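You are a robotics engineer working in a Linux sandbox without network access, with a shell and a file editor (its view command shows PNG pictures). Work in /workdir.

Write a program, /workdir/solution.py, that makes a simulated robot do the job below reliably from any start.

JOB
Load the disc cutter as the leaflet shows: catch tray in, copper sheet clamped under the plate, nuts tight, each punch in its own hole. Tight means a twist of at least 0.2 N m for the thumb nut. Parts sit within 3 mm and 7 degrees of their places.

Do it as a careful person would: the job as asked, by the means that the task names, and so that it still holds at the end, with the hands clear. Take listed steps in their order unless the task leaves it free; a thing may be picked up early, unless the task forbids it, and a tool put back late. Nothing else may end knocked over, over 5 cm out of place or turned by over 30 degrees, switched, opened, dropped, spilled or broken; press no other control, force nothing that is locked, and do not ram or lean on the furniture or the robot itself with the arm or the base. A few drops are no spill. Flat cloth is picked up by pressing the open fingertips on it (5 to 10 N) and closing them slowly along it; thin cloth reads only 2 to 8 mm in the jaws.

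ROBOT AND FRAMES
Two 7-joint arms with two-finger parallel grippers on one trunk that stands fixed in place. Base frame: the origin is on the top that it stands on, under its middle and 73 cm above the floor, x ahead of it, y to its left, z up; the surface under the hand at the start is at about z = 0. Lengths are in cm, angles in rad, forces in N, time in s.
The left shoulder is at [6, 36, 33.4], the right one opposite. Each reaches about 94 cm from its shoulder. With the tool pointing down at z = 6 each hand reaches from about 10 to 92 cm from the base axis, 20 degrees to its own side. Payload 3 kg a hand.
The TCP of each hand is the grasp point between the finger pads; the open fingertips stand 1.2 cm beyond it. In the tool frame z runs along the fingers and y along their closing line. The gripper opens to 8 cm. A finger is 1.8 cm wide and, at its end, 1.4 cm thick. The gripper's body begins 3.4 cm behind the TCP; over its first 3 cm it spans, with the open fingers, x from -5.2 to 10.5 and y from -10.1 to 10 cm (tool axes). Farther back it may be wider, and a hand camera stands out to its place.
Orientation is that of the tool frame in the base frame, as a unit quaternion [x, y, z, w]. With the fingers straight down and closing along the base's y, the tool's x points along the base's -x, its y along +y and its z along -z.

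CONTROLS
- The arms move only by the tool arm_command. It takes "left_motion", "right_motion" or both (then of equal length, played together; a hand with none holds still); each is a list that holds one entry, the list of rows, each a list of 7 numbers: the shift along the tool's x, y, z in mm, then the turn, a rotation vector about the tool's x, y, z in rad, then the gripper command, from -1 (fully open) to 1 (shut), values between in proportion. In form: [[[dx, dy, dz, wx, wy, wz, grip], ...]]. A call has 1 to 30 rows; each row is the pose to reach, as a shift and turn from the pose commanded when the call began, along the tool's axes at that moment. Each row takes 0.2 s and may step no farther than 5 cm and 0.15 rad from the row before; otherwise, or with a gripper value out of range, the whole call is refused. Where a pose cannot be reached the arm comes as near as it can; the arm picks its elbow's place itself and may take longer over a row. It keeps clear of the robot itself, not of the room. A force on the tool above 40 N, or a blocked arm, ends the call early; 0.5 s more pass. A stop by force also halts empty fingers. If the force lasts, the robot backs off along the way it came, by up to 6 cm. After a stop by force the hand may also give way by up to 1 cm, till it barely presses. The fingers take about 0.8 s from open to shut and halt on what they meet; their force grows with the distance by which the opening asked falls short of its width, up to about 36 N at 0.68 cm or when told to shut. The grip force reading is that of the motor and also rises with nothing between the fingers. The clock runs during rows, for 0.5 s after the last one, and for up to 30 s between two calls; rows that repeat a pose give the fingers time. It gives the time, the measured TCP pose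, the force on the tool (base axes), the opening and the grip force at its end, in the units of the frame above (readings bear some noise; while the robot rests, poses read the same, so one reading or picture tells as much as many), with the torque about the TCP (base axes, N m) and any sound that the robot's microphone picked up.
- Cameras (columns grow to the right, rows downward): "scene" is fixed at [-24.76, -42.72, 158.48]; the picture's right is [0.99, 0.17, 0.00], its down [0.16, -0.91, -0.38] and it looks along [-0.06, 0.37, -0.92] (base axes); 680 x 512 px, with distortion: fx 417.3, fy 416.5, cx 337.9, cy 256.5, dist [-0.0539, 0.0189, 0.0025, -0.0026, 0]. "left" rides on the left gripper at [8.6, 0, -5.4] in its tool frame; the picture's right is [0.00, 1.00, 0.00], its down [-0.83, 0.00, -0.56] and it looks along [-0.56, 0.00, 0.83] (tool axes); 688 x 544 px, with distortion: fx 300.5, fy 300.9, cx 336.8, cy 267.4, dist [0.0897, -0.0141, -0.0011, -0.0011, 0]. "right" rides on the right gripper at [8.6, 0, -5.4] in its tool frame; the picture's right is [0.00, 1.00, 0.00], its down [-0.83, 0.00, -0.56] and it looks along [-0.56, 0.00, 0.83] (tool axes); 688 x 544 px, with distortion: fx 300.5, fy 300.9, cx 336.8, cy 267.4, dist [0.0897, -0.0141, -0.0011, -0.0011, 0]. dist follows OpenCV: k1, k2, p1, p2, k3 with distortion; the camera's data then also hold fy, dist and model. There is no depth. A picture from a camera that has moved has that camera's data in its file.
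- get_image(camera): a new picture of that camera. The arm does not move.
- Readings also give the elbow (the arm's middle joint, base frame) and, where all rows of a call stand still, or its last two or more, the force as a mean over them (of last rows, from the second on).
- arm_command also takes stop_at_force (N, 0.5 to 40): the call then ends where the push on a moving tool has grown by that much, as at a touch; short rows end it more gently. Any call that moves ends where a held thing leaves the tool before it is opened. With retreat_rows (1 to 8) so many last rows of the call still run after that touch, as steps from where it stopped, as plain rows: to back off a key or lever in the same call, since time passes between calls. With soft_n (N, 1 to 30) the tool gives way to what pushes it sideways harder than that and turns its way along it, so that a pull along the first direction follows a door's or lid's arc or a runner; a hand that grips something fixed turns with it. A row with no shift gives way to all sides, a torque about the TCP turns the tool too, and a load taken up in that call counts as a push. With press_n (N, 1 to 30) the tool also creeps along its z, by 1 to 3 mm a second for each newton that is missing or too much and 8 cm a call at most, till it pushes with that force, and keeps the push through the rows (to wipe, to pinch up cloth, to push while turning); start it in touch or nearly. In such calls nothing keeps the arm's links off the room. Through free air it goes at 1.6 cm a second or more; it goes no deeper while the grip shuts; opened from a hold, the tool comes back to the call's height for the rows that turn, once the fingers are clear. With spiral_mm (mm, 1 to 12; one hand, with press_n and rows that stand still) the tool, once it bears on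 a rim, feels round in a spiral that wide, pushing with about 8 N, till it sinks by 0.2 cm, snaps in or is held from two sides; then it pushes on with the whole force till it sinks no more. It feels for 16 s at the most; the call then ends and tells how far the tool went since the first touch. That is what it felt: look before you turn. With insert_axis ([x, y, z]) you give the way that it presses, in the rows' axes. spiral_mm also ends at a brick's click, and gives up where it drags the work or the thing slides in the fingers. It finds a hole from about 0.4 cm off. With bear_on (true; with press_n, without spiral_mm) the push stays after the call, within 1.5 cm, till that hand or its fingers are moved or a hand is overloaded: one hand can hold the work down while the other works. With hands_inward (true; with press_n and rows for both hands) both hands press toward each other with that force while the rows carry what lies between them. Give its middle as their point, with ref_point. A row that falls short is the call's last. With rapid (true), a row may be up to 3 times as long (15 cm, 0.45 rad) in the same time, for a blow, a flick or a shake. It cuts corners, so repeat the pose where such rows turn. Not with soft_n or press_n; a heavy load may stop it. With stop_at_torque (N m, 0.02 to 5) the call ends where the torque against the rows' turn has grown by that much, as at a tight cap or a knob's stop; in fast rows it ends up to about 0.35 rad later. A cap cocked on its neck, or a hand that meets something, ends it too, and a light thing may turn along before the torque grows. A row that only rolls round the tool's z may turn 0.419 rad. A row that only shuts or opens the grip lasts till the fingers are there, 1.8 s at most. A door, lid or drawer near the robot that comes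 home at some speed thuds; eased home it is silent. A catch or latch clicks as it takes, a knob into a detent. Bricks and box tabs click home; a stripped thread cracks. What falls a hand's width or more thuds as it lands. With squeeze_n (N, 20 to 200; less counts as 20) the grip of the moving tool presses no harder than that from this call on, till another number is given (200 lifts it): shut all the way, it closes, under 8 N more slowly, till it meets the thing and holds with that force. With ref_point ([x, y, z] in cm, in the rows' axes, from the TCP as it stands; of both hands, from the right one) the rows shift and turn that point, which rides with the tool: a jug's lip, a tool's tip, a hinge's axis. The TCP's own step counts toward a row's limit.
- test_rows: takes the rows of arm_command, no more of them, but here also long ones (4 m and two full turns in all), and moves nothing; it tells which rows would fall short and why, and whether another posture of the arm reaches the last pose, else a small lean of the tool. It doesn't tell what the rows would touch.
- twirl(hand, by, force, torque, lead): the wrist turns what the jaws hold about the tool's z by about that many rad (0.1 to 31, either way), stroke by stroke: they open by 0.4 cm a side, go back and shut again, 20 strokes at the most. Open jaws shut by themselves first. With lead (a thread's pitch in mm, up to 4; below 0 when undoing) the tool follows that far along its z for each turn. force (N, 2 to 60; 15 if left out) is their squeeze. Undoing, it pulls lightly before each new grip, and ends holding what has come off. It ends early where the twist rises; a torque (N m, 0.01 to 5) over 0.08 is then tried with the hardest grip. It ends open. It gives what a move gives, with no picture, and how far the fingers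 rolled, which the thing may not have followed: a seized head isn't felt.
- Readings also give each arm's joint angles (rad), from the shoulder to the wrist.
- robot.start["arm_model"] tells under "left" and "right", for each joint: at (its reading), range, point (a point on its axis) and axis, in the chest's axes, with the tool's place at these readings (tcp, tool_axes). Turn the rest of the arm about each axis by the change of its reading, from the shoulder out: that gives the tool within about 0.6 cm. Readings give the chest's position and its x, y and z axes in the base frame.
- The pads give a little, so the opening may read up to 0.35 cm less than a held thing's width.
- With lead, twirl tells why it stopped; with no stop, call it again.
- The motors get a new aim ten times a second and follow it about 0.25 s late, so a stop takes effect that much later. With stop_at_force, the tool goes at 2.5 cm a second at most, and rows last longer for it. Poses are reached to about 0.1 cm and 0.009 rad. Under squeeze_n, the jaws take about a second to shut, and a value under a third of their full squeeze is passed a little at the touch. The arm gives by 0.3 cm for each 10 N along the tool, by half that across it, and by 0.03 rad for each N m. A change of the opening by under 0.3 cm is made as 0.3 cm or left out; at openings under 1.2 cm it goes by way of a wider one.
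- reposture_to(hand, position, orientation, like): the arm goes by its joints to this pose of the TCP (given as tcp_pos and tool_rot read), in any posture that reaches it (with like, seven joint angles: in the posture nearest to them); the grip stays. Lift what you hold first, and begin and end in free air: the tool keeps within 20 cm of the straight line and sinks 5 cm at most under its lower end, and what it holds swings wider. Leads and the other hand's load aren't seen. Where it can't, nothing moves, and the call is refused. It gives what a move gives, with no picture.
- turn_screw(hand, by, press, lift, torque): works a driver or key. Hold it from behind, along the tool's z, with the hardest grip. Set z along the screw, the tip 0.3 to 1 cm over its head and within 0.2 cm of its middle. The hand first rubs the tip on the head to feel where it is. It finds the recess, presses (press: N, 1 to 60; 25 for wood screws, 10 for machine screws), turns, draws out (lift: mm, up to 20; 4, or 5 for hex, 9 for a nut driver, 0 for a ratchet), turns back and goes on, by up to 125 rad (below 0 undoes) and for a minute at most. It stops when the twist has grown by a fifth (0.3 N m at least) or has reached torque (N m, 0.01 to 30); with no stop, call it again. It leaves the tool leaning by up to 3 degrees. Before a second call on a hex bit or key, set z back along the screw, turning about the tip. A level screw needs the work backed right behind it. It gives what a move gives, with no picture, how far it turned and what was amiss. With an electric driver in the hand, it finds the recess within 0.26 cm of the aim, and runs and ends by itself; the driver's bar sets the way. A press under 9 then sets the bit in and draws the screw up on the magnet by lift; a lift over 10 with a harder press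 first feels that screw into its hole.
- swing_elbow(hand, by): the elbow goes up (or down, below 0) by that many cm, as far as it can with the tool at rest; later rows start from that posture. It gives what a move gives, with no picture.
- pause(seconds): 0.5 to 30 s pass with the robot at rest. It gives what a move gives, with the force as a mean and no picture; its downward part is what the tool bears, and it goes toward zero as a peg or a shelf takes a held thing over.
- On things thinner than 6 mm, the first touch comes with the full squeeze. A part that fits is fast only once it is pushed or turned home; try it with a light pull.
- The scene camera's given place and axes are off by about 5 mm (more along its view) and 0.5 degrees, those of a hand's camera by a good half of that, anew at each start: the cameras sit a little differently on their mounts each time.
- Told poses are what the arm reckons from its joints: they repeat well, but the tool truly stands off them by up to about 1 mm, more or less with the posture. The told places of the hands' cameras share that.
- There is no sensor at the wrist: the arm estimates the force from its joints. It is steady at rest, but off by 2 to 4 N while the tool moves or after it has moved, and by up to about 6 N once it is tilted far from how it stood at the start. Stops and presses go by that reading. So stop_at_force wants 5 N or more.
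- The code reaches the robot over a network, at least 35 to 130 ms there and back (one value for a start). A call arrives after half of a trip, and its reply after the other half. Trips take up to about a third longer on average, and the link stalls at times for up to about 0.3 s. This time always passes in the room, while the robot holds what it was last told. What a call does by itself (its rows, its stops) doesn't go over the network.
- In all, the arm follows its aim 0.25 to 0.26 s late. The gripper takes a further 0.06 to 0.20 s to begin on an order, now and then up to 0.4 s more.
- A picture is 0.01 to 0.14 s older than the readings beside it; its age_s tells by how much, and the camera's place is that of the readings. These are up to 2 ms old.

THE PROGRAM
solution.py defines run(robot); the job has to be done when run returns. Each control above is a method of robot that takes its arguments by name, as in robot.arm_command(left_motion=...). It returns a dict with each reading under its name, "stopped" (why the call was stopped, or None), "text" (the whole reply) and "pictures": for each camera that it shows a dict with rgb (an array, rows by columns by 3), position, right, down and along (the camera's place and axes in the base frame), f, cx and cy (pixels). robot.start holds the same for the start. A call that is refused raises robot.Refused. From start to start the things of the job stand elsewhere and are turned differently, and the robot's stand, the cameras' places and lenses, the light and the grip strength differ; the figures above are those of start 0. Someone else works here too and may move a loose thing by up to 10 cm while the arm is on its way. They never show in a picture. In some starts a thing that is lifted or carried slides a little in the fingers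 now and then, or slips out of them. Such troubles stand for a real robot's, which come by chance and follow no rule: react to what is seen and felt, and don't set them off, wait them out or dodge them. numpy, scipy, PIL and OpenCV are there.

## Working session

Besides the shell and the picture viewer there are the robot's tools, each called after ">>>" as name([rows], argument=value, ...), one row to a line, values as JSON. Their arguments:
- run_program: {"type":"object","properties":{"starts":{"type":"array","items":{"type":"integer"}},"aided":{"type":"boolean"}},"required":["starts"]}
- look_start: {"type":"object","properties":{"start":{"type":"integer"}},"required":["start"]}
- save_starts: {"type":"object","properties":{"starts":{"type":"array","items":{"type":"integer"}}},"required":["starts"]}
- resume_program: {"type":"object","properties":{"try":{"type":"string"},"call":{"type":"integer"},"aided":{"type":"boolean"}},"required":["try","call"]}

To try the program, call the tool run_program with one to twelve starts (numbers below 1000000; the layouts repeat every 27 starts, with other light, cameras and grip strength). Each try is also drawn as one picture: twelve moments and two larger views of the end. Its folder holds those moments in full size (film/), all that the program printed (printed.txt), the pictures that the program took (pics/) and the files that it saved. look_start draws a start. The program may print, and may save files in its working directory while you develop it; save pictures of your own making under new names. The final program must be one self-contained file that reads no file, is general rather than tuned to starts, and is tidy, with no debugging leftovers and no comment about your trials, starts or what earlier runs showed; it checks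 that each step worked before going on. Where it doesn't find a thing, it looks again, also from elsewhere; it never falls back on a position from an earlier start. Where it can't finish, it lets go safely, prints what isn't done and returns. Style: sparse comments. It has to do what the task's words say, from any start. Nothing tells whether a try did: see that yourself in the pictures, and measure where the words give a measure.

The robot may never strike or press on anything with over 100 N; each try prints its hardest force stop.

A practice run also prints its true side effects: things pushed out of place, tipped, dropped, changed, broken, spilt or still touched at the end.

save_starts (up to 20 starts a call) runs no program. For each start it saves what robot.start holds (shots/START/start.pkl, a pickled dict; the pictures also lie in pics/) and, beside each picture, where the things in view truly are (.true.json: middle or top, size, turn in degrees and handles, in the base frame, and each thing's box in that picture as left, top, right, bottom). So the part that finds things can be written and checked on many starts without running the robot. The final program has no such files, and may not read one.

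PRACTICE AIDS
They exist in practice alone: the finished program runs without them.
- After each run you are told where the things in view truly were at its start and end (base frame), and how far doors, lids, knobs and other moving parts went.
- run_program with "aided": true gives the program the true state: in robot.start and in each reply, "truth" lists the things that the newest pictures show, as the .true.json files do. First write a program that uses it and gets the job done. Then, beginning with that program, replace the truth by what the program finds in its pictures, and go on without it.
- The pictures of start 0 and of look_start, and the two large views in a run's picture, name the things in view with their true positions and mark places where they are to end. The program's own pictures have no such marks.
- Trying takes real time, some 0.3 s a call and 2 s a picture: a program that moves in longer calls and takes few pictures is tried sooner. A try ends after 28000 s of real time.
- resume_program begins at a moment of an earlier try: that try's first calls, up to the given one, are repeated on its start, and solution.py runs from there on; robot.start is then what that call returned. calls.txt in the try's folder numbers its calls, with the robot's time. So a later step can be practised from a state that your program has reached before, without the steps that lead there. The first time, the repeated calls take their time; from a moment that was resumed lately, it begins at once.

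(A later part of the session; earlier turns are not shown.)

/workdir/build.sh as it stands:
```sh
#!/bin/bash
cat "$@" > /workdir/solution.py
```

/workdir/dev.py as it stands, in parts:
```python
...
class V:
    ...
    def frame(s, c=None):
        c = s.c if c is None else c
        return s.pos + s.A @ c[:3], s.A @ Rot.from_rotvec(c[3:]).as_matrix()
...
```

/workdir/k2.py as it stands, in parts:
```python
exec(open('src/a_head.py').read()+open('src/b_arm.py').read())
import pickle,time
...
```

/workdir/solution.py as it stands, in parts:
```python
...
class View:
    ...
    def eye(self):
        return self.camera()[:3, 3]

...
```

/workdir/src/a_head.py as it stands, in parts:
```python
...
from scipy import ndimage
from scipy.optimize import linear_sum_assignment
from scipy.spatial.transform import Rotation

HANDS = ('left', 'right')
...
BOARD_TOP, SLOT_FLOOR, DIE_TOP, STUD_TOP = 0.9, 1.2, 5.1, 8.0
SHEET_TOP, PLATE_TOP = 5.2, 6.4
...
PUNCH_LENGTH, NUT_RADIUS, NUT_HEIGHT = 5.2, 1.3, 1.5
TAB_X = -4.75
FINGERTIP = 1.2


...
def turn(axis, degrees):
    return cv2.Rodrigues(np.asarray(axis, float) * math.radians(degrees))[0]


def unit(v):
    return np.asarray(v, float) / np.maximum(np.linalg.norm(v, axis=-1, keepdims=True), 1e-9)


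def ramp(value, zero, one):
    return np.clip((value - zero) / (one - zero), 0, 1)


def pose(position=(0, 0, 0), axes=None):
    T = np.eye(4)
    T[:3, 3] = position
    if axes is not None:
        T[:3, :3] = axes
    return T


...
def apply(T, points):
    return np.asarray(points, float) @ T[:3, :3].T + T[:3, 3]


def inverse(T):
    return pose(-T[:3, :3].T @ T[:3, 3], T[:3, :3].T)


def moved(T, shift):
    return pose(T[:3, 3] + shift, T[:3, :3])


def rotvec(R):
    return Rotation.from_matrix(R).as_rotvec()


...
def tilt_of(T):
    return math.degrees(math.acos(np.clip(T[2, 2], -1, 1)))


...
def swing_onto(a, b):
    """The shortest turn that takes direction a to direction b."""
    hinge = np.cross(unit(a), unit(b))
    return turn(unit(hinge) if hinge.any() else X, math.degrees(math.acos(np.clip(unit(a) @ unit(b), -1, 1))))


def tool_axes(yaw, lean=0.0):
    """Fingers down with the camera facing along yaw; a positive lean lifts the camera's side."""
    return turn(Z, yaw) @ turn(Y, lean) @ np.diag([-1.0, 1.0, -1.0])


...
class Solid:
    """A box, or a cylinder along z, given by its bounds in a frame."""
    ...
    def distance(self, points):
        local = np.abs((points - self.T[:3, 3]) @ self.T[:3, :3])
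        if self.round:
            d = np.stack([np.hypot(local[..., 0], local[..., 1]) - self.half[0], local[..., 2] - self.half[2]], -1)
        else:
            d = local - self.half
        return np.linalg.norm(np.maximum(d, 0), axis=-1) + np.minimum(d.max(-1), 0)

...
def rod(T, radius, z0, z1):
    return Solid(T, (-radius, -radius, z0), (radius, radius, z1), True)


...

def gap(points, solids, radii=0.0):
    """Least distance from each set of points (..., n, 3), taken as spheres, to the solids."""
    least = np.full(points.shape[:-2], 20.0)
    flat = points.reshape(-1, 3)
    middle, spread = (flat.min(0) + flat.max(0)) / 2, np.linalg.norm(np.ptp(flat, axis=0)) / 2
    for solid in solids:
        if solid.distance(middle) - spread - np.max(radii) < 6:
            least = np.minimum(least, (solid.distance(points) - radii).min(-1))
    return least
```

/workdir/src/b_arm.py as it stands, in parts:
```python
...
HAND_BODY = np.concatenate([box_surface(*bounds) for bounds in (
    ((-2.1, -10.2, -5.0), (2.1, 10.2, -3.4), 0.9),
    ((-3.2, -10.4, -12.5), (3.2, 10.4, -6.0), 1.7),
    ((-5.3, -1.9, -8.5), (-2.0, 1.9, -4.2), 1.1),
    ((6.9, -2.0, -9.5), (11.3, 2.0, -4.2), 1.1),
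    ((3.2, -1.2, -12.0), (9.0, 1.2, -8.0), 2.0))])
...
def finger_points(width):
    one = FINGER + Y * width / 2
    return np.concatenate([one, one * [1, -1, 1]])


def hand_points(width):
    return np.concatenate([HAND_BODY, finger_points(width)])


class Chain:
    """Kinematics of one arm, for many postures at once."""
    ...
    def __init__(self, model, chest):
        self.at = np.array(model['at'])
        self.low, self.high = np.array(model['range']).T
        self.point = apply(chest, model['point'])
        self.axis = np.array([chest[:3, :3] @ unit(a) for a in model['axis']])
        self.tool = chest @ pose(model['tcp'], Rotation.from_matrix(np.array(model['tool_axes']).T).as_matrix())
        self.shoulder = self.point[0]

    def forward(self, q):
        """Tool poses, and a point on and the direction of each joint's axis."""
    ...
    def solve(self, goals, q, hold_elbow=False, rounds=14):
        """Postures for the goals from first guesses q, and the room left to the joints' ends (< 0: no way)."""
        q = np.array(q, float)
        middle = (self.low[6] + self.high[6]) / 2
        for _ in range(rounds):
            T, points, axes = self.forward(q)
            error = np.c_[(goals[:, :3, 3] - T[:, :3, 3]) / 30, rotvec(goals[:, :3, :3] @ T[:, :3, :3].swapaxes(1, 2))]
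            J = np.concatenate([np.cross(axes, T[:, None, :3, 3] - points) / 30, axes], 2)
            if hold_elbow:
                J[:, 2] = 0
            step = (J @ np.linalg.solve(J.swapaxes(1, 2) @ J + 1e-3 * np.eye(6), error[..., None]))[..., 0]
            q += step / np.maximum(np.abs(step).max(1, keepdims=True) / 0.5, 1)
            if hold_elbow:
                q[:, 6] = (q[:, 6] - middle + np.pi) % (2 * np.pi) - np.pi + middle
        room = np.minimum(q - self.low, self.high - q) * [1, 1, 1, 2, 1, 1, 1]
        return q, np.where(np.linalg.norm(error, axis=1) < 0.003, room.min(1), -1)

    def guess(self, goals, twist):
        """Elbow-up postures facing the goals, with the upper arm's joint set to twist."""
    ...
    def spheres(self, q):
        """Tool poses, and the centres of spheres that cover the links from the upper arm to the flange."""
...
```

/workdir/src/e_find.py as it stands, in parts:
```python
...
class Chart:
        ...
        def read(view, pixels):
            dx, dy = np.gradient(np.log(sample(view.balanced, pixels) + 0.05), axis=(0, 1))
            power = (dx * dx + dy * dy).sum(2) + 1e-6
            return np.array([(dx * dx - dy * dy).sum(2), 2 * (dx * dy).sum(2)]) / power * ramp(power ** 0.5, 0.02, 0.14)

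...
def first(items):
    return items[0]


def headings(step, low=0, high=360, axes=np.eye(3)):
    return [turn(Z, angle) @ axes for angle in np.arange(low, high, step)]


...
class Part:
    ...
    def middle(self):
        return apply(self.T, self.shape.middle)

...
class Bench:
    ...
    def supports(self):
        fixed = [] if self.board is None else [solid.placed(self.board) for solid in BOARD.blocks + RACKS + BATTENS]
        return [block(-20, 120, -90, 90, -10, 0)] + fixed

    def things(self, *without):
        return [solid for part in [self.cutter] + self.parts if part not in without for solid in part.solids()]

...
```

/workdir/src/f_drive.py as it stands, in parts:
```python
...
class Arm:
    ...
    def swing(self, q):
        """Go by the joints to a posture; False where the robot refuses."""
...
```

```bash
cd /workdir
python3 - <<'EOF'
p='src/a_head.py'; s=open(p).read()
s=s.replace("from scipy.optimize import linear_sum_assignment\n","from scipy.optimize import linear_sum_assignment\nfrom scipy.sparse.csgraph import dijkstra\n")
s=s.replace("TAB_X = -4.75\nFINGERTIP = 1.2\n","TAB_X, TRAY_RUN, NUT_DROP = -4.85, 6.3, 0.8\nFINGERTIP, HOVER = 1.2, 7.0\n")
old=s[s.index("def gap(points"):]
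new='''def gap(points, solids, radii=0.0):
    """Least distance from each set of points (..., n, 3), taken as spheres, to the solids; 7 stands for far."""
    flat, radii = points.reshape(-1, 3), np.broadcast_to(radii, points.shape[:-1]).ravel()
    least, far = np.full(len(flat), 7.0), 7 + radii.max(initial=0)
    x, y, z = np.ascontiguousarray(flat.T)
    for solid in solids:
        (cx, cy, cz), (ex, ey, ez) = solid.T[:3, 3], np.abs(solid.T[:3, :3]) @ solid.half + far
        near = np.flatnonzero((z < cz + ez) & (np.abs(x - cx) < ex) & (np.abs(y - cy) < ey))
        if len(near):
            least[near] = np.minimum(least[near], solid.distance(flat[near]) - radii[near])
    return least.reshape(points.shape[:-1]).min(-1, initial=7.0)


def carried(frames, points):
    """The points as they lie in each of several frames."""
    return points @ frames[..., :3, :3].swapaxes(-1, -2) + frames[..., None, :3, 3]


def apart(A, B):
    """The distance and the angle in degrees between two poses."""
    return np.linalg.norm(A[:3, 3] - B[:3, 3]), math.degrees(np.linalg.norm(rotvec(A[:3, :3].T @ B[:3, :3])))
'''
s=s.replace(old,new); open(p,'w').write(s)
EOF
cat > src/g_plan.py <<'EOF'


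# ---------------------------------------------------------------- ways for an arm

TWISTS = (0.3, 0.0, 0.7, 1.1, -0.4)


def trunk_of(arms):
    """The pole between the arms, and their feet."""
    solids = [rod(pose(), 5, 0, 7.5), rod(pose((-4, 0, 0)), 3, 0, 110)]
    for arm in arms:
        T = pose(arm.chain.shoulder * [1, 1, 0])
        solids += [rod(T, 8, 0, 28), Solid(T, (-16, -9.5, 0), (3.5, 9.5, 5))]
    return solids


def room_beside(tools, width, solids):
    """Room between the hand at these poses and loose things, beyond what must be kept."""
    return np.minimum(gap(carried(tools, HAND_BODY), solids) - 0.45, gap(carried(tools, finger_points(width)), solids) - 0.12)


class Planner:
    """Finds postures and ways for one arm among the solids on the bench, with the other arm standing still."""

    def __init__(self, arm, other, other_joints, bench, without=()):
        self.arm, self.chain = arm, arm.chain
        self.trunk, self.room, self.things, self.supports = bench.trunk, bench.room(), bench.things(*without), bench.supports()
        tool, centres = other.chain.spheres(other_joints[None])
        _, points, axes = other.chain.forward(other_joints[None])
        self.other = [rod(pose(c), r - 0.8, 0.8 - r, r - 0.8) for c, r in zip(centres[0], Chain.RADII)]
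        self.other += [Solid(tool[0], (-5.3, -10.4, -12), (11.3, 10.4, FINGERTIP)),
                       rod(pose(points[0, 1], swing_onto(Z, axes[0, 1])), 5.5, -10.5, 10.5)]

    def link_room(self, q):
        _, centres = self.chain.spheres(q)
        return np.minimum.reduce([gap(centres, self.room, Chain.RADII) - 2.0,
                                  gap(centres, self.things + self.supports, Chain.RADII) - 0.5,
                                  gap(centres[:, 4:], self.trunk + self.other, Chain.RADII[4:]) - 1.2,
                                  gap(centres[:, :4], self.trunk[:2] + self.other, Chain.RADII[:4]) - 2.0])

    def hand_room(self, tools, width):
        """Room around the hand, beyond what must be kept; negative where it would touch."""
        body, fingers = carried(tools, HAND_BODY), carried(tools, finger_points(width))
        room = np.minimum.reduce([room_beside(tools, width, self.things), gap(body, self.supports) - 0.35,
                                  gap(body[:, ::2], self.room) - 0.7, gap(fingers, self.room) - 0.4,
                                  gap(body[:, ::2], self.trunk + self.other) - 2.0, gap(fingers[:, ::5], self.trunk) - 2.0])
        floor = gap(fingers, self.supports) - 0.1
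        return np.where(floor < 0, np.minimum(room, floor), room)

    def postures(self, paths):
        """For paths (n, k, 4, 4) of tool poses, the best posture at each first pose and its worth (< 0: none)."""
        count = len(paths)
        best, worth = np.zeros((count, 7)), np.full(count, -1.0)
        for twist in TWISTS:
            todo = np.flatnonzero(worth < 0.8)
            if not len(todo):
                break
            start, room = self.chain.solve(paths[todo, 0], self.chain.guess(paths[todo, 0], twist), True)
            q, value = start, np.ones(len(todo))
            for k in range(paths.shape[1]):
                if k:
                    q, room = self.chain.solve(paths[todo, k], q, rounds=5)
                value = np.minimum.reduce([value, (room - 0.07) / 0.3, self.link_room(q) / 2.5])
            better = value > worth[todo] + 0.05 * (worth[todo] > 0)
            best[todo[better]], worth[todo[better]] = start[better], value[better]
        return best, worth

    def leg_is_clear(self, a, b):
        """Whether the straight way between two postures keeps its distance, or at least that of its ends."""
        q = np.linspace(a, b, max(5, math.ceil(np.abs(b - a).max() / 0.05)))
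        links = self.link_room(q)
        if links.min() < min(-0.3, links[0] - 0.1):
            return False
        tools = self.chain.forward(q)[0]
        points = carried(tools, np.concatenate([hand_points(self.arm.width)[::2], self.arm.load]))
        away = np.linalg.norm(tools[:, None, :3, 3] - tools[[0, -1], :3, 3], axis=2)
        for solids, kept in ((self.things + self.supports + self.room, 2.0), (self.trunk + self.other, 1.5)):
            room = gap(points, solids)
            if (room < np.minimum((np.minimum(room[[0, -1]], 1.0) - 0.1 + 0.2 * away).min(1), kept)).any():
                return False
        return points[..., 2].min() > -0.5

    def stopovers(self, q):
        """Postures above the given one, and toward the open middle of the bench."""
        tool = self.chain.forward(q[None])[0][0]
        outward = unit((tool[:3, 3] - self.chain.shoulder) * [1, 1, 0])
        inward = unit(np.array([30, 0, 0]) - tool[:3, 3] * [1, 1, 0])
        shifts = [6 * Z, 12 * Z, 8 * Z + 7 * inward, 8 * Z + 6 * outward, 20 * Z + 8 * inward, 10 * Z + 16 * inward]
        found, room = self.chain.solve(np.array([moved(tool, s) for s in shifts]), np.tile(q, (len(shifts), 1)))
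        return list(found[room > 0.06])

    def hubs(self, *ends):
        """Postures in free air, with the wrist rolled as at the ends."""
        side = np.sign(self.chain.shoulder[1])
        places = ((34, 4, 26), (40, 22, 36), (26, -6, 24), (36, -12, 36), (44, 38, 42))
        tools = np.array([pose((x, side * y, z), tool_axes(-side * 70)) for x, y, z in places])
        found, room = self.chain.solve(tools, self.chain.guess(tools, 0.3), True)
        return [np.r_[q[:6], end[6]] for q in found[room > 0] for end in ends]

    def way(self, goal, refused):
        """The shortest clear way to a posture as a list of postures, or None."""
        start = self.arm.joints
        nodes = np.array([start, goal, *self.stopovers(start), *self.stopovers(goal), *self.hubs(start, goal)])
        length = np.abs(nodes[:, None] - nodes).max(2) + 0.6
        for leg in refused:
            length[np.ix_(*(np.abs(nodes - q).max(1) < 0.1 for q in leg))] = 0
        clear = set()
        while True:
            before, path = dijkstra(length, indices=0, return_predecessors=True)[1], [1]
            if before[1] < 0:
                return None
            while path[0]:
                path.insert(0, before[path[0]])
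            for leg in zip(path, path[1:]):
                if leg not in clear and not self.leg_is_clear(*nodes[list(leg)]):
                    length[leg] = 0
                    break
                clear.add(leg)
            else:
                return nodes[path[1:]]

    def travel(self, goal):
        """Take the arm to a posture; False if there is no way."""
        refused = []
        while len(refused) < 5:
            way = self.way(goal, refused)
            if way is None:
                break
            for q in way:
                here = self.arm.joints
                if np.abs(q - here).max() > 0.01 and not self.arm.swing(q):
                    refused.append((here, q))
                    break
            else:
                return True
        return False

    def visit(self, tools):
        """Go to the first of these tool poses that can be reached with room to spare."""
        tools = np.array(tools)
        postures, worth = self.postures(tools[:, None])
        usable = (worth > 0) & (self.hand_room(tools, self.arm.width) > 0.8)
        return any(self.travel(q) for q in postures[usable][:3])
EOF
cat > src/h_moves.py <<'EOF'


# ---------------------------------------------------------------- choosing grips and moves

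class Grip:
    """The tool's pose in a part's frame. The open jaws may come down aside of it and draw the part over."""

    def __init__(self, tool, width, cost=0.0, play=1.6, aside=0.0, squeeze=40):
        self.tool, self.width, self.cost, self.aside, self.squeeze = tool, width, cost, aside, squeeze
        self.opening = min(width + play + 2 * abs(aside), 8)

    @property
    def approach(self):
        return self.tool @ pose(self.aside * Y)


def grips_for(part):
    """The ways to hold a part, the safest first."""
    def at(point, yaw, lean, back=0.0):
        return pose(point, tool_axes(yaw, lean)) @ pose(-back * Z)

    def lowest(lean):
        return FINGERTIP * math.cos(math.radians(lean)) + 0.9 * abs(math.sin(math.radians(lean))) + 0.22

    if part.shape is TRAY:
        grips = [Grip(at((TAB_X, 0, lowest(lean) + rise), yaw, lean), 1.6, abs(lean) / 20 + 2 * rise + yaw / 600)
                 for yaw in (0, 180) for lean in (0, 15, -15, 30, -30) for rise in (0, 0.5)]
        grips += [Grip(at((0, y, lowest(0) + rise), yaw, 0), 6.6, 3 + 2 * rise, squeeze=20)
                  for y in (2.5, -2.5) for yaw in (90, -90) for rise in (0, 0.5)]
    elif part.shape is SHEET:
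        grips = [Grip(at((0, y, lowest(lean) - 1.1 + rise), 90, lean), 5.4, abs(y) / 5 + abs(lean) / 15 + 3 * rise, squeeze=20)
                 for y in (0, 2, -2, 4, -4) for lean in (0, 15, -15) for rise in (0, 0.35, 0.6)]
    elif part.shape is PLATE:
        grips = [Grip(at((0, y, lowest(lean) + rise), yaw, lean), 4.2, abs(y) + abs(lean) / 12 + 2 * rise + abs(aside),
                      1.2 - 0.6 * abs(aside), aside)
                 for y, lean in ((0, 0), (1.2, 0), (-1.2, 0), (0, 15), (0, -15)) for yaw in (90, -90)
                 for rise in (0.03, 0.35) for aside in (0, 0.5, -0.5, 1.0, -1.0)]
    elif part.shape is NUT:
        grips = [Grip(at((0, 0, 1.0), 0, lean, back), 2 * NUT_RADIUS, abs(lean) / 20 + 3 * (back - 0.42), play)
                 for lean in (0, 15, -15, 30, -30, 45, -45, 60, 70) for back, play in ((0.42, 1.6), (0.7, 1.0))]
    else:
        grips = [Grip(at((0, 0, z), 0, lean), part.size, abs(lean) / 15 + 2 * (z - 4.3), play)
                 for lean in (0, 15, -15, 30, -30) for z, play in ((4.3, 1.6), (4.8, 1.0))]
        grips += [Grip(at((0, 0, 4.4), 0, lean, back), part.size, 2.5 + back)
                  for lean in (70, 66, 74, -40, -44) for back in (0.1, 0.4, 0.7)]
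        grips += [Grip(at((0, 0, z), 0, lean, back), part.size, 3.5 + abs(abs(lean) - 90) / 30 + abs(z - 2.6) / 2, 1.2)
                  for lean in (90, -90, 75, -75, 105, -105) for z in (2.6, 3.7, 1.5) for back in [max(0.1, lowest(90 - abs(lean)) - part.size / 2)]]
    grips = [grip for grip in grips if gap(apply(grip.approach, hand_points(grip.opening)), part.shape.blocks) > 0.1]
    return sorted(grips, key=lambda grip: grip.cost)


def likenesses(part, T, step=15):
    """The poses in which the part would lie just as it does at T."""
    if part.shape is NUT or part.size:
        if tilt_of(T) > 2:
            T = T @ pose(axes=turn(Z, math.degrees(math.atan2(T[2, 1], T[2, 0]))))
        turns = np.arange(0, 360, step) if tilt_of(T) < 25 else (0, 180, 15, -15, 165, 195)
    else:
        turns = (0, 180) if part.shape is SHEET else (0,)
    return [T @ pose(axes=turn(Z, angle)) for angle in turns]


def run_in(part, goal, final):
    """The part's poses on its way from above down to the goal."""
    if final and part.shape is TRAY:
        return [goal @ pose((x, 0, z)) for x, z in [(-TRAY_RUN, z) for z in (HOVER, 4, 2, 0.1)] + [(-3, 0.1), (0, 0.1)]]
    return [moved(goal, z * Z) for z in (HOVER, 4, 2, 0)]


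class End:
    """One end of a move: the part's pose there, the posture above it, and the parts that are in the way."""

    def __init__(self, T, posture, cost, blockers, swept):
        self.T, self.posture, self.cost, self.blockers, self.swept = T, posture, cost, blockers, swept


class Move:
    def __init__(self, part, arm, grip, pick, place, goals, final):
        self.part, self.arm, self.grip, self.pick, self.place, self.goals, self.final = part, arm, grip, pick, place, goals, final
        self.cost = grip.cost + pick.cost + place.cost
        self.blockers = place.blockers + pick.blockers


class Chooser:
    """Decides which hand takes which part where, and by which grip."""

    def __init__(self, bench, arms):
        self.bench, self.arms, self.barred = bench, arms, []

    def way_out(self, part, T):
        """The part's poses as it is taken from its place."""
        inside = inverse(self.bench.cutter.T) @ T
        if part.shape is TRAY and -TRAY_RUN < inside[0, 3] < 1 and abs(inside[1, 3]) < 1 and inside[2, 3] < 2:
            T = moved(T, -(TRAY_RUN + inside[0, 3]) * self.bench.cutter.T[:3, 0])
            return [moved(T, z * Z) for z in (0.05, 2, 4, HOVER)]
        return [moved(T, z * Z) for z in (0.8, 2, 4, HOVER)]

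    def best_end(self, arm, part, poses, paths, widths, margin, costs, fixed):
        """The cheapest of the tool's paths, one for each pose; it carries the part where the width is None."""
        bench, (grip, paths) = self.bench, paths
        loose = [other for other in bench.parts if other is not part and other.T is not None and not other.done]
        planner = Planner(arm, arm.other, arm.other.rest, bench, [part] + loose)
        widths, carries = [grip.width if w is None else w for w in widths], [w is None for w in widths]
        paths, deepest = np.array(paths), len(widths) // 2
        alive = np.flatnonzero(paths[:, deepest, 2, 2] < -0.15)
        for hand, tool in self.barred:
            if hand is arm:
                alive = [i for i in alive if not all(np.less(apart(paths[i, 0], tool), (2, 12)))]
        alive, room = np.array(alive, int), np.full(len(paths), 7.0)
        for k in sorted(range(len(widths)), key=lambda k: abs(k - deepest)):
            room[alive] = np.minimum(room[alive], planner.hand_room(paths[alive, k], widths[k]))
            alive = alive[room[alive] > 0]
        if not len(alive):
            return None
        paths, room = paths[alive], room[alive]
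        load = carried(paths[:, carries] @ inverse(grip.tool), part.shape.points).reshape(len(paths), -1, 3)
        blocked = np.zeros((len(paths), len(loose)), bool)
        for i, other in enumerate(loose):
            if gap(paths[:, deepest, :3, 3], other.solids(), 12.0) < 2:
                beside = np.min([room_beside(paths[:, k], w, other.solids()) for k, w in enumerate(widths)], 0)
                blocked[:, i] = (beside < 0) | (gap(load, other.solids()) < margin)
                room = np.where(blocked[:, i], room, np.minimum(room, beside))
        cost = 2 * ramp(room, 0.8, 0) + 5 * blocked.sum(1) + np.broadcast_to(costs, len(poses))[alive]
        usable = ~blocked[:, [other in fixed for other in loose]].any(1)
        order = [i for i in np.argsort(cost) if usable[i]]
        for batch in (order[:30], order[30:150]):
            if batch:
                postures, worth = planner.postures(paths[batch][:, sorted({0, deepest - 1, deepest, len(widths) - 1})])
                total = np.where(worth > 0, cost[batch] + 1.5 * (1 - worth) + 0.1 * np.abs(postures[:, 6] - arm.chain.middle[6]), np.inf)
                if np.isfinite(total.min()):
                    i = batch[total.argmin()]
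                    swept = np.concatenate([carried(paths[i], hand_points(grip.opening)[::3]).reshape(-1, 3), load[i]])
                    blockers = [other for other, hit in zip(loose, blocked[i]) if hit]
                    return End(poses[alive[i]], postures[total.argmin()], total.min(), blockers, swept)
        return None

    def pick_end(self, arm, part, grip, fixed):
        poses = likenesses(part, part.T)
        drawn = grip.approach @ inverse(grip.tool)
        paths = [[T @ grip.approach @ pose(-back * Z) for back in (HOVER, 4.5, 3, 1.5, 0)]
                 + [lifted @ drawn @ grip.tool for lifted in self.way_out(part, T)] for T in poses]
        return self.best_end(arm, part, poses, (grip, paths), [grip.opening] * 5 + [None] * 4, -0.3, 0, fixed)

    def place_end(self, arm, part, grip, goals, final, fixed):
        rated = [(T, cost) for goal, cost in goals for T in likenesses(part, goal, 15 if final else 30)]
        if not rated:
            return None
        paths = [[step @ grip.tool for step in run_in(part, T, final)] for T, _ in rated]
        paths = [path + [path[-1] @ pose(-back * Z) for back in (0, 2.5, HOVER)] for path in paths]
        widths = [None] * (len(paths[0]) - 3) + [min(grip.width + 1.0, 8)] * 3
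        poses, costs = zip(*rated)
        return self.best_end(arm, part, poses, (grip, paths), widths, 0.6, costs, fixed)

    def best_move(self, part, goals, final, fixed, wanted=None):
        best = None
        for grip in grips_for(part):
            if best and best.cost < grip.cost + 1.0:
                break
            for arm in self.arms:
                pick = self.pick_end(arm, part, grip, fixed)
                if pick and (best is None or grip.cost + pick.cost < best.cost - 0.2):
                    place = self.place_end(arm, part, grip, goals, final, fixed if final else self.bench.parts)
                    move = place and Move(part, arm, grip, pick, place, goals, final)
                    if move and (best is None or move.cost < best.cost):
                        best = move
        return best

    def spots(self, part, attitudes, needed=np.zeros((0, 3)), count=8):
        """Free, flat places to set the part down, with their costs."""
        bench = self.bench
        if part.shape is SHEET:
            return [] if part.home is None else [(part.home, 0)]
        taken = bench.things(part) + bench.room() + bench.trunk + bench.supports()[2:]
        if not bench.tray.done and part is not bench.tray:
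            taken.append(Solid(bench.cutter.T, (-13, -7, 0), (0, 7, 9)))
        grid = np.stack(np.meshgrid(np.arange(-23, 30, 1.5), np.arange(-36, 41, 1.5), 0), -1).reshape(-1, 3)
        grid, found = apply(bench.board, grid) * [1, 1, 0], []
        reach = np.linalg.norm(grid[:, None] - [arm.chain.shoulder * [1, 1, 0] for arm in self.arms], axis=2)
        awkward = np.maximum(np.abs(reach - 48) - 12, 0).min(1) / 4 + np.linalg.norm(grid - bench.cutter.T[:3, 3], axis=1) / 40
        for axes in attitudes:
            T = pose(axes=bench.board[:3, :3] @ axes) @ pose(-part.shape.middle)
            T = moved(T, -apply(T, part.shape.points)[:, 2].min() * Z)
            points = apply(T, part.shape.points)
            points = points[::max(1, len(points) // 50)]
            wider = (points + 0.9 * unit(points * [1, 1, 0])) * [1, 1, 0]
            board = BOARD.solids(bench.board)[0].distance(grid[:, None] + wider + 0.4 * Z)
            ground = np.where(board.max(1) < 0, BOARD_TOP, np.where(board.min(1) > 0, 0, np.nan))
            flat = np.flatnonzero(np.isfinite(ground))
            places = grid[flat] + ground[flat, None] * Z
            room = gap(places[:, None] + points, taken)
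            for i in np.flatnonzero(room > 1.5):
                found.append((awkward[flat[i]] + 3 * ramp(room[i], 7, 1.5), moved(T, places[i])))
        kept = []
        for cost, T in sorted(found, key=first):
            fresh = all(apart(T, other)[0] > 4 or apart(T, other)[1] > 20 for other, _ in kept)
            if fresh and np.linalg.norm(T[:2, 3] - part.T[:2, 3]) + apart(T, part.T)[1] / 10 > 3 and gap(needed, part.shape.solids(T)) > 1.5:
                kept.append((T, cost))
                if len(kept) == count:
                    break
        return kept

    def attitudes(self, part, upright=True):
        if part.size:
            return [np.eye(3)] if upright else headings(45, axes=turn(Y, 90))
        return [np.eye(3)] if part.shape is NUT else headings(90)

    def aside(self, part, fixed, needed):
        """A move that sets the part down elsewhere: upright, or else lying where it can be stood up."""
        move = self.best_move(part, self.spots(part, self.attitudes(part), needed, 12), False, fixed)
        if move or not part.size or tilt_of(part.T) < 45:
            return move
        origin, good = part.T, []
        for T, cost in self.spots(part, self.attitudes(part, False), needed, 48):
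            part.T = T
            onward = self.best_move(part, self.spots(part, self.attitudes(part), count=12), False, self.bench.parts)
            good += [(T, cost + onward.cost)] if onward else []
            if len(good) == 4:
                break
        part.T = origin
        return self.best_move(part, good, False, fixed)

    def seats(self, part):
        rise = (STUD_TOP - NUT_DROP - PLATE_TOP) * (part.shape is NUT)
        return [(moved(T, rise * Z), 0) for T in self.bench.seats(part)]

    def next_move(self, part, final=True, fixed=(), needed=np.zeros((0, 3))):
        """What to do now to get the part to its seat, or out of the way; None if nothing helps."""
        fixed = list(fixed)
        while True:
            move = final and self.best_move(part, self.seats(part), True, fixed) or self.aside(part, fixed, needed)
            if not move or not move.blockers:
                return move
            swept = np.concatenate([needed, move.pick.swept, move.place.swept])
            clearing = self.next_move(move.blockers[0], False, fixed + [part], swept)
            if clearing:
                return clearing
            fixed.append(move.blockers[0])
EOF
python3 - <<'EOF'
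p='/workdir/src/b_arm.py'; s=open(p).read()
s=s.replace("        self.low, self.high = np.array(model['range']).T\n","        self.low, self.high = np.array(model['range']).T\n        self.middle = (self.low + self.high) / 2\n")
s=s.replace("        middle = (self.low[6] + self.high[6]) / 2\n","")
s=s.replace("q[:, 6] = (q[:, 6] - middle + np.pi) % (2 * np.pi) - np.pi + middle","q[:, 6] = (q[:, 6] - self.middle[6] + np.pi) % (2 * np.pi) - np.pi + self.middle[6]")
open(p,'w').write(s)
EOF
ls runs/016_start13 runs/016_start13/pics | head -20; head -c 600 runs/016_start13/pics/*.json | head -30; cat runs/015_start13/calls.txt | head -20 | cut -c1-200
```

```text
runs/016_start13:
calls.txt
film
film.png
phys.pkl
pics
printed.txt
solution.py

runs/016_start13/pics:
104_right.json
104_right.png
108_right.json
108_right.png
112_right.json
112_right.png
116_right.json
116_right.png
120_right.json
120_right.png
==> runs/016_start13/pics/104_right.json <==
{"position": [28.61, 9.08, 14.04], "right": [-1.0, 0.0009, 0.0062], "down": [0.0042, 0.8227, 0.5685], "along": [-0.0046, 0.5685, -0.8227], "f": 300.5, "cx": 336.8, "cy": 267.4, "fy": 300.9, "dist": [0.0897, -0.0141, -0.0011, -0.0011, 0], "model": "radial", "age_s": 0.044}
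==> runs/016_start13/pics/108_right.json <==
{"position": [28.58, 9.06, 13.87], "right": [-1.0, 0.0011, 0.0061], "down": [0.0043, 0.8229, 0.5682], "along": [-0.0044, 0.5682, -0.8228], "f": 300.5, "cx": 336.8, "cy": 267.4, "fy": 300.9, "dist": [0.0897, -0.0141, -0.0011, -0.0011, 0], "model": "radial", "age_s": 0.037}
==> runs/016_start13/pics/112_right.json <==
{"position": [24.29, 25.15, 13.63], "right": [0.8686, 0.4956, 0.0038], "down": [0.4119, -0.726, 0.5509], "along": [0.2757, -0.4769, -0.8346], "f": 300.5, "cx": 336.8, "cy": 267.4, "fy": 300.9, "dist": [0.0897, -0.0141, -0.0011, -0.0011, 0], "model": "radial", "age_s": 0.044}
==> runs/016_start13/pics/116_right.json <==
{"position": [24.42, 25.21, 13.31], "right": [0.8774, 0.4797, 0.011], "down": [0.3945, -0.7343, 0.5525], "along": [0.2731, -0.4804, -0.8334], "f": 300.5, "cx": 336.8, "cy": 267.4, "fy": 300.9, "dist": [0.0897, -0.0141, -0.0011, -0.0011, 0], "model": "radial", "age_s": 0.031}
==> runs/016_start13/pics/120_right.json <==
{"position": [29.9, 9.04, 13.0], "right": [-0.9886, -0.1504, -0.0008], "down": [-0.1235, 0.8088, 0.5749], "along": [-0.0858, 0.5686, -0.8182], "f": 300.5, "cx": 336.8, "cy": 267.4, "fy": 300.9, "dist": [0.0897, -0.0141, -0.0011, -0.0011, 0], "model": "radial", "age_s": 0.05}
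==> runs/016_start13/pics/124_right.json <==
{"position": [22.51, 11.46, 12.93], "right": [-0.7177, 0.6964, -0.0005], "down": [0.5676, 0.5854, 0.579], "along": [0.4035, 0.4153, -0.8153], "f": 300.5, "cx": 336.8, "cy": 267.4, "fy": 300.9, "dist": [0.0897, -0.0141, -0.0011, -0.0011, 0], "model": "radial", "age_s": 0.042}1 1.0 s arm_command
2 1.8 s arm_command
3 4.8 s reposture_to
4 7.6 s reposture_to
5 8.5 s arm_command
6 8.6 s get_image
7 10.2 s arm_command
8 12.0 s arm_command
9 13.4 s arm_command
10 14.2 s arm_command
11 14.3 s get_image
12 15.9 s arm_command
13 16.7 s arm_command
14 16.8 s get_image
15 18.9 s arm_command
16 19.7 s arm_command
17 19.9 s get_image
18 25.3 s arm_command
19 26.1 s arm_command
20 26.2 s get_image
```

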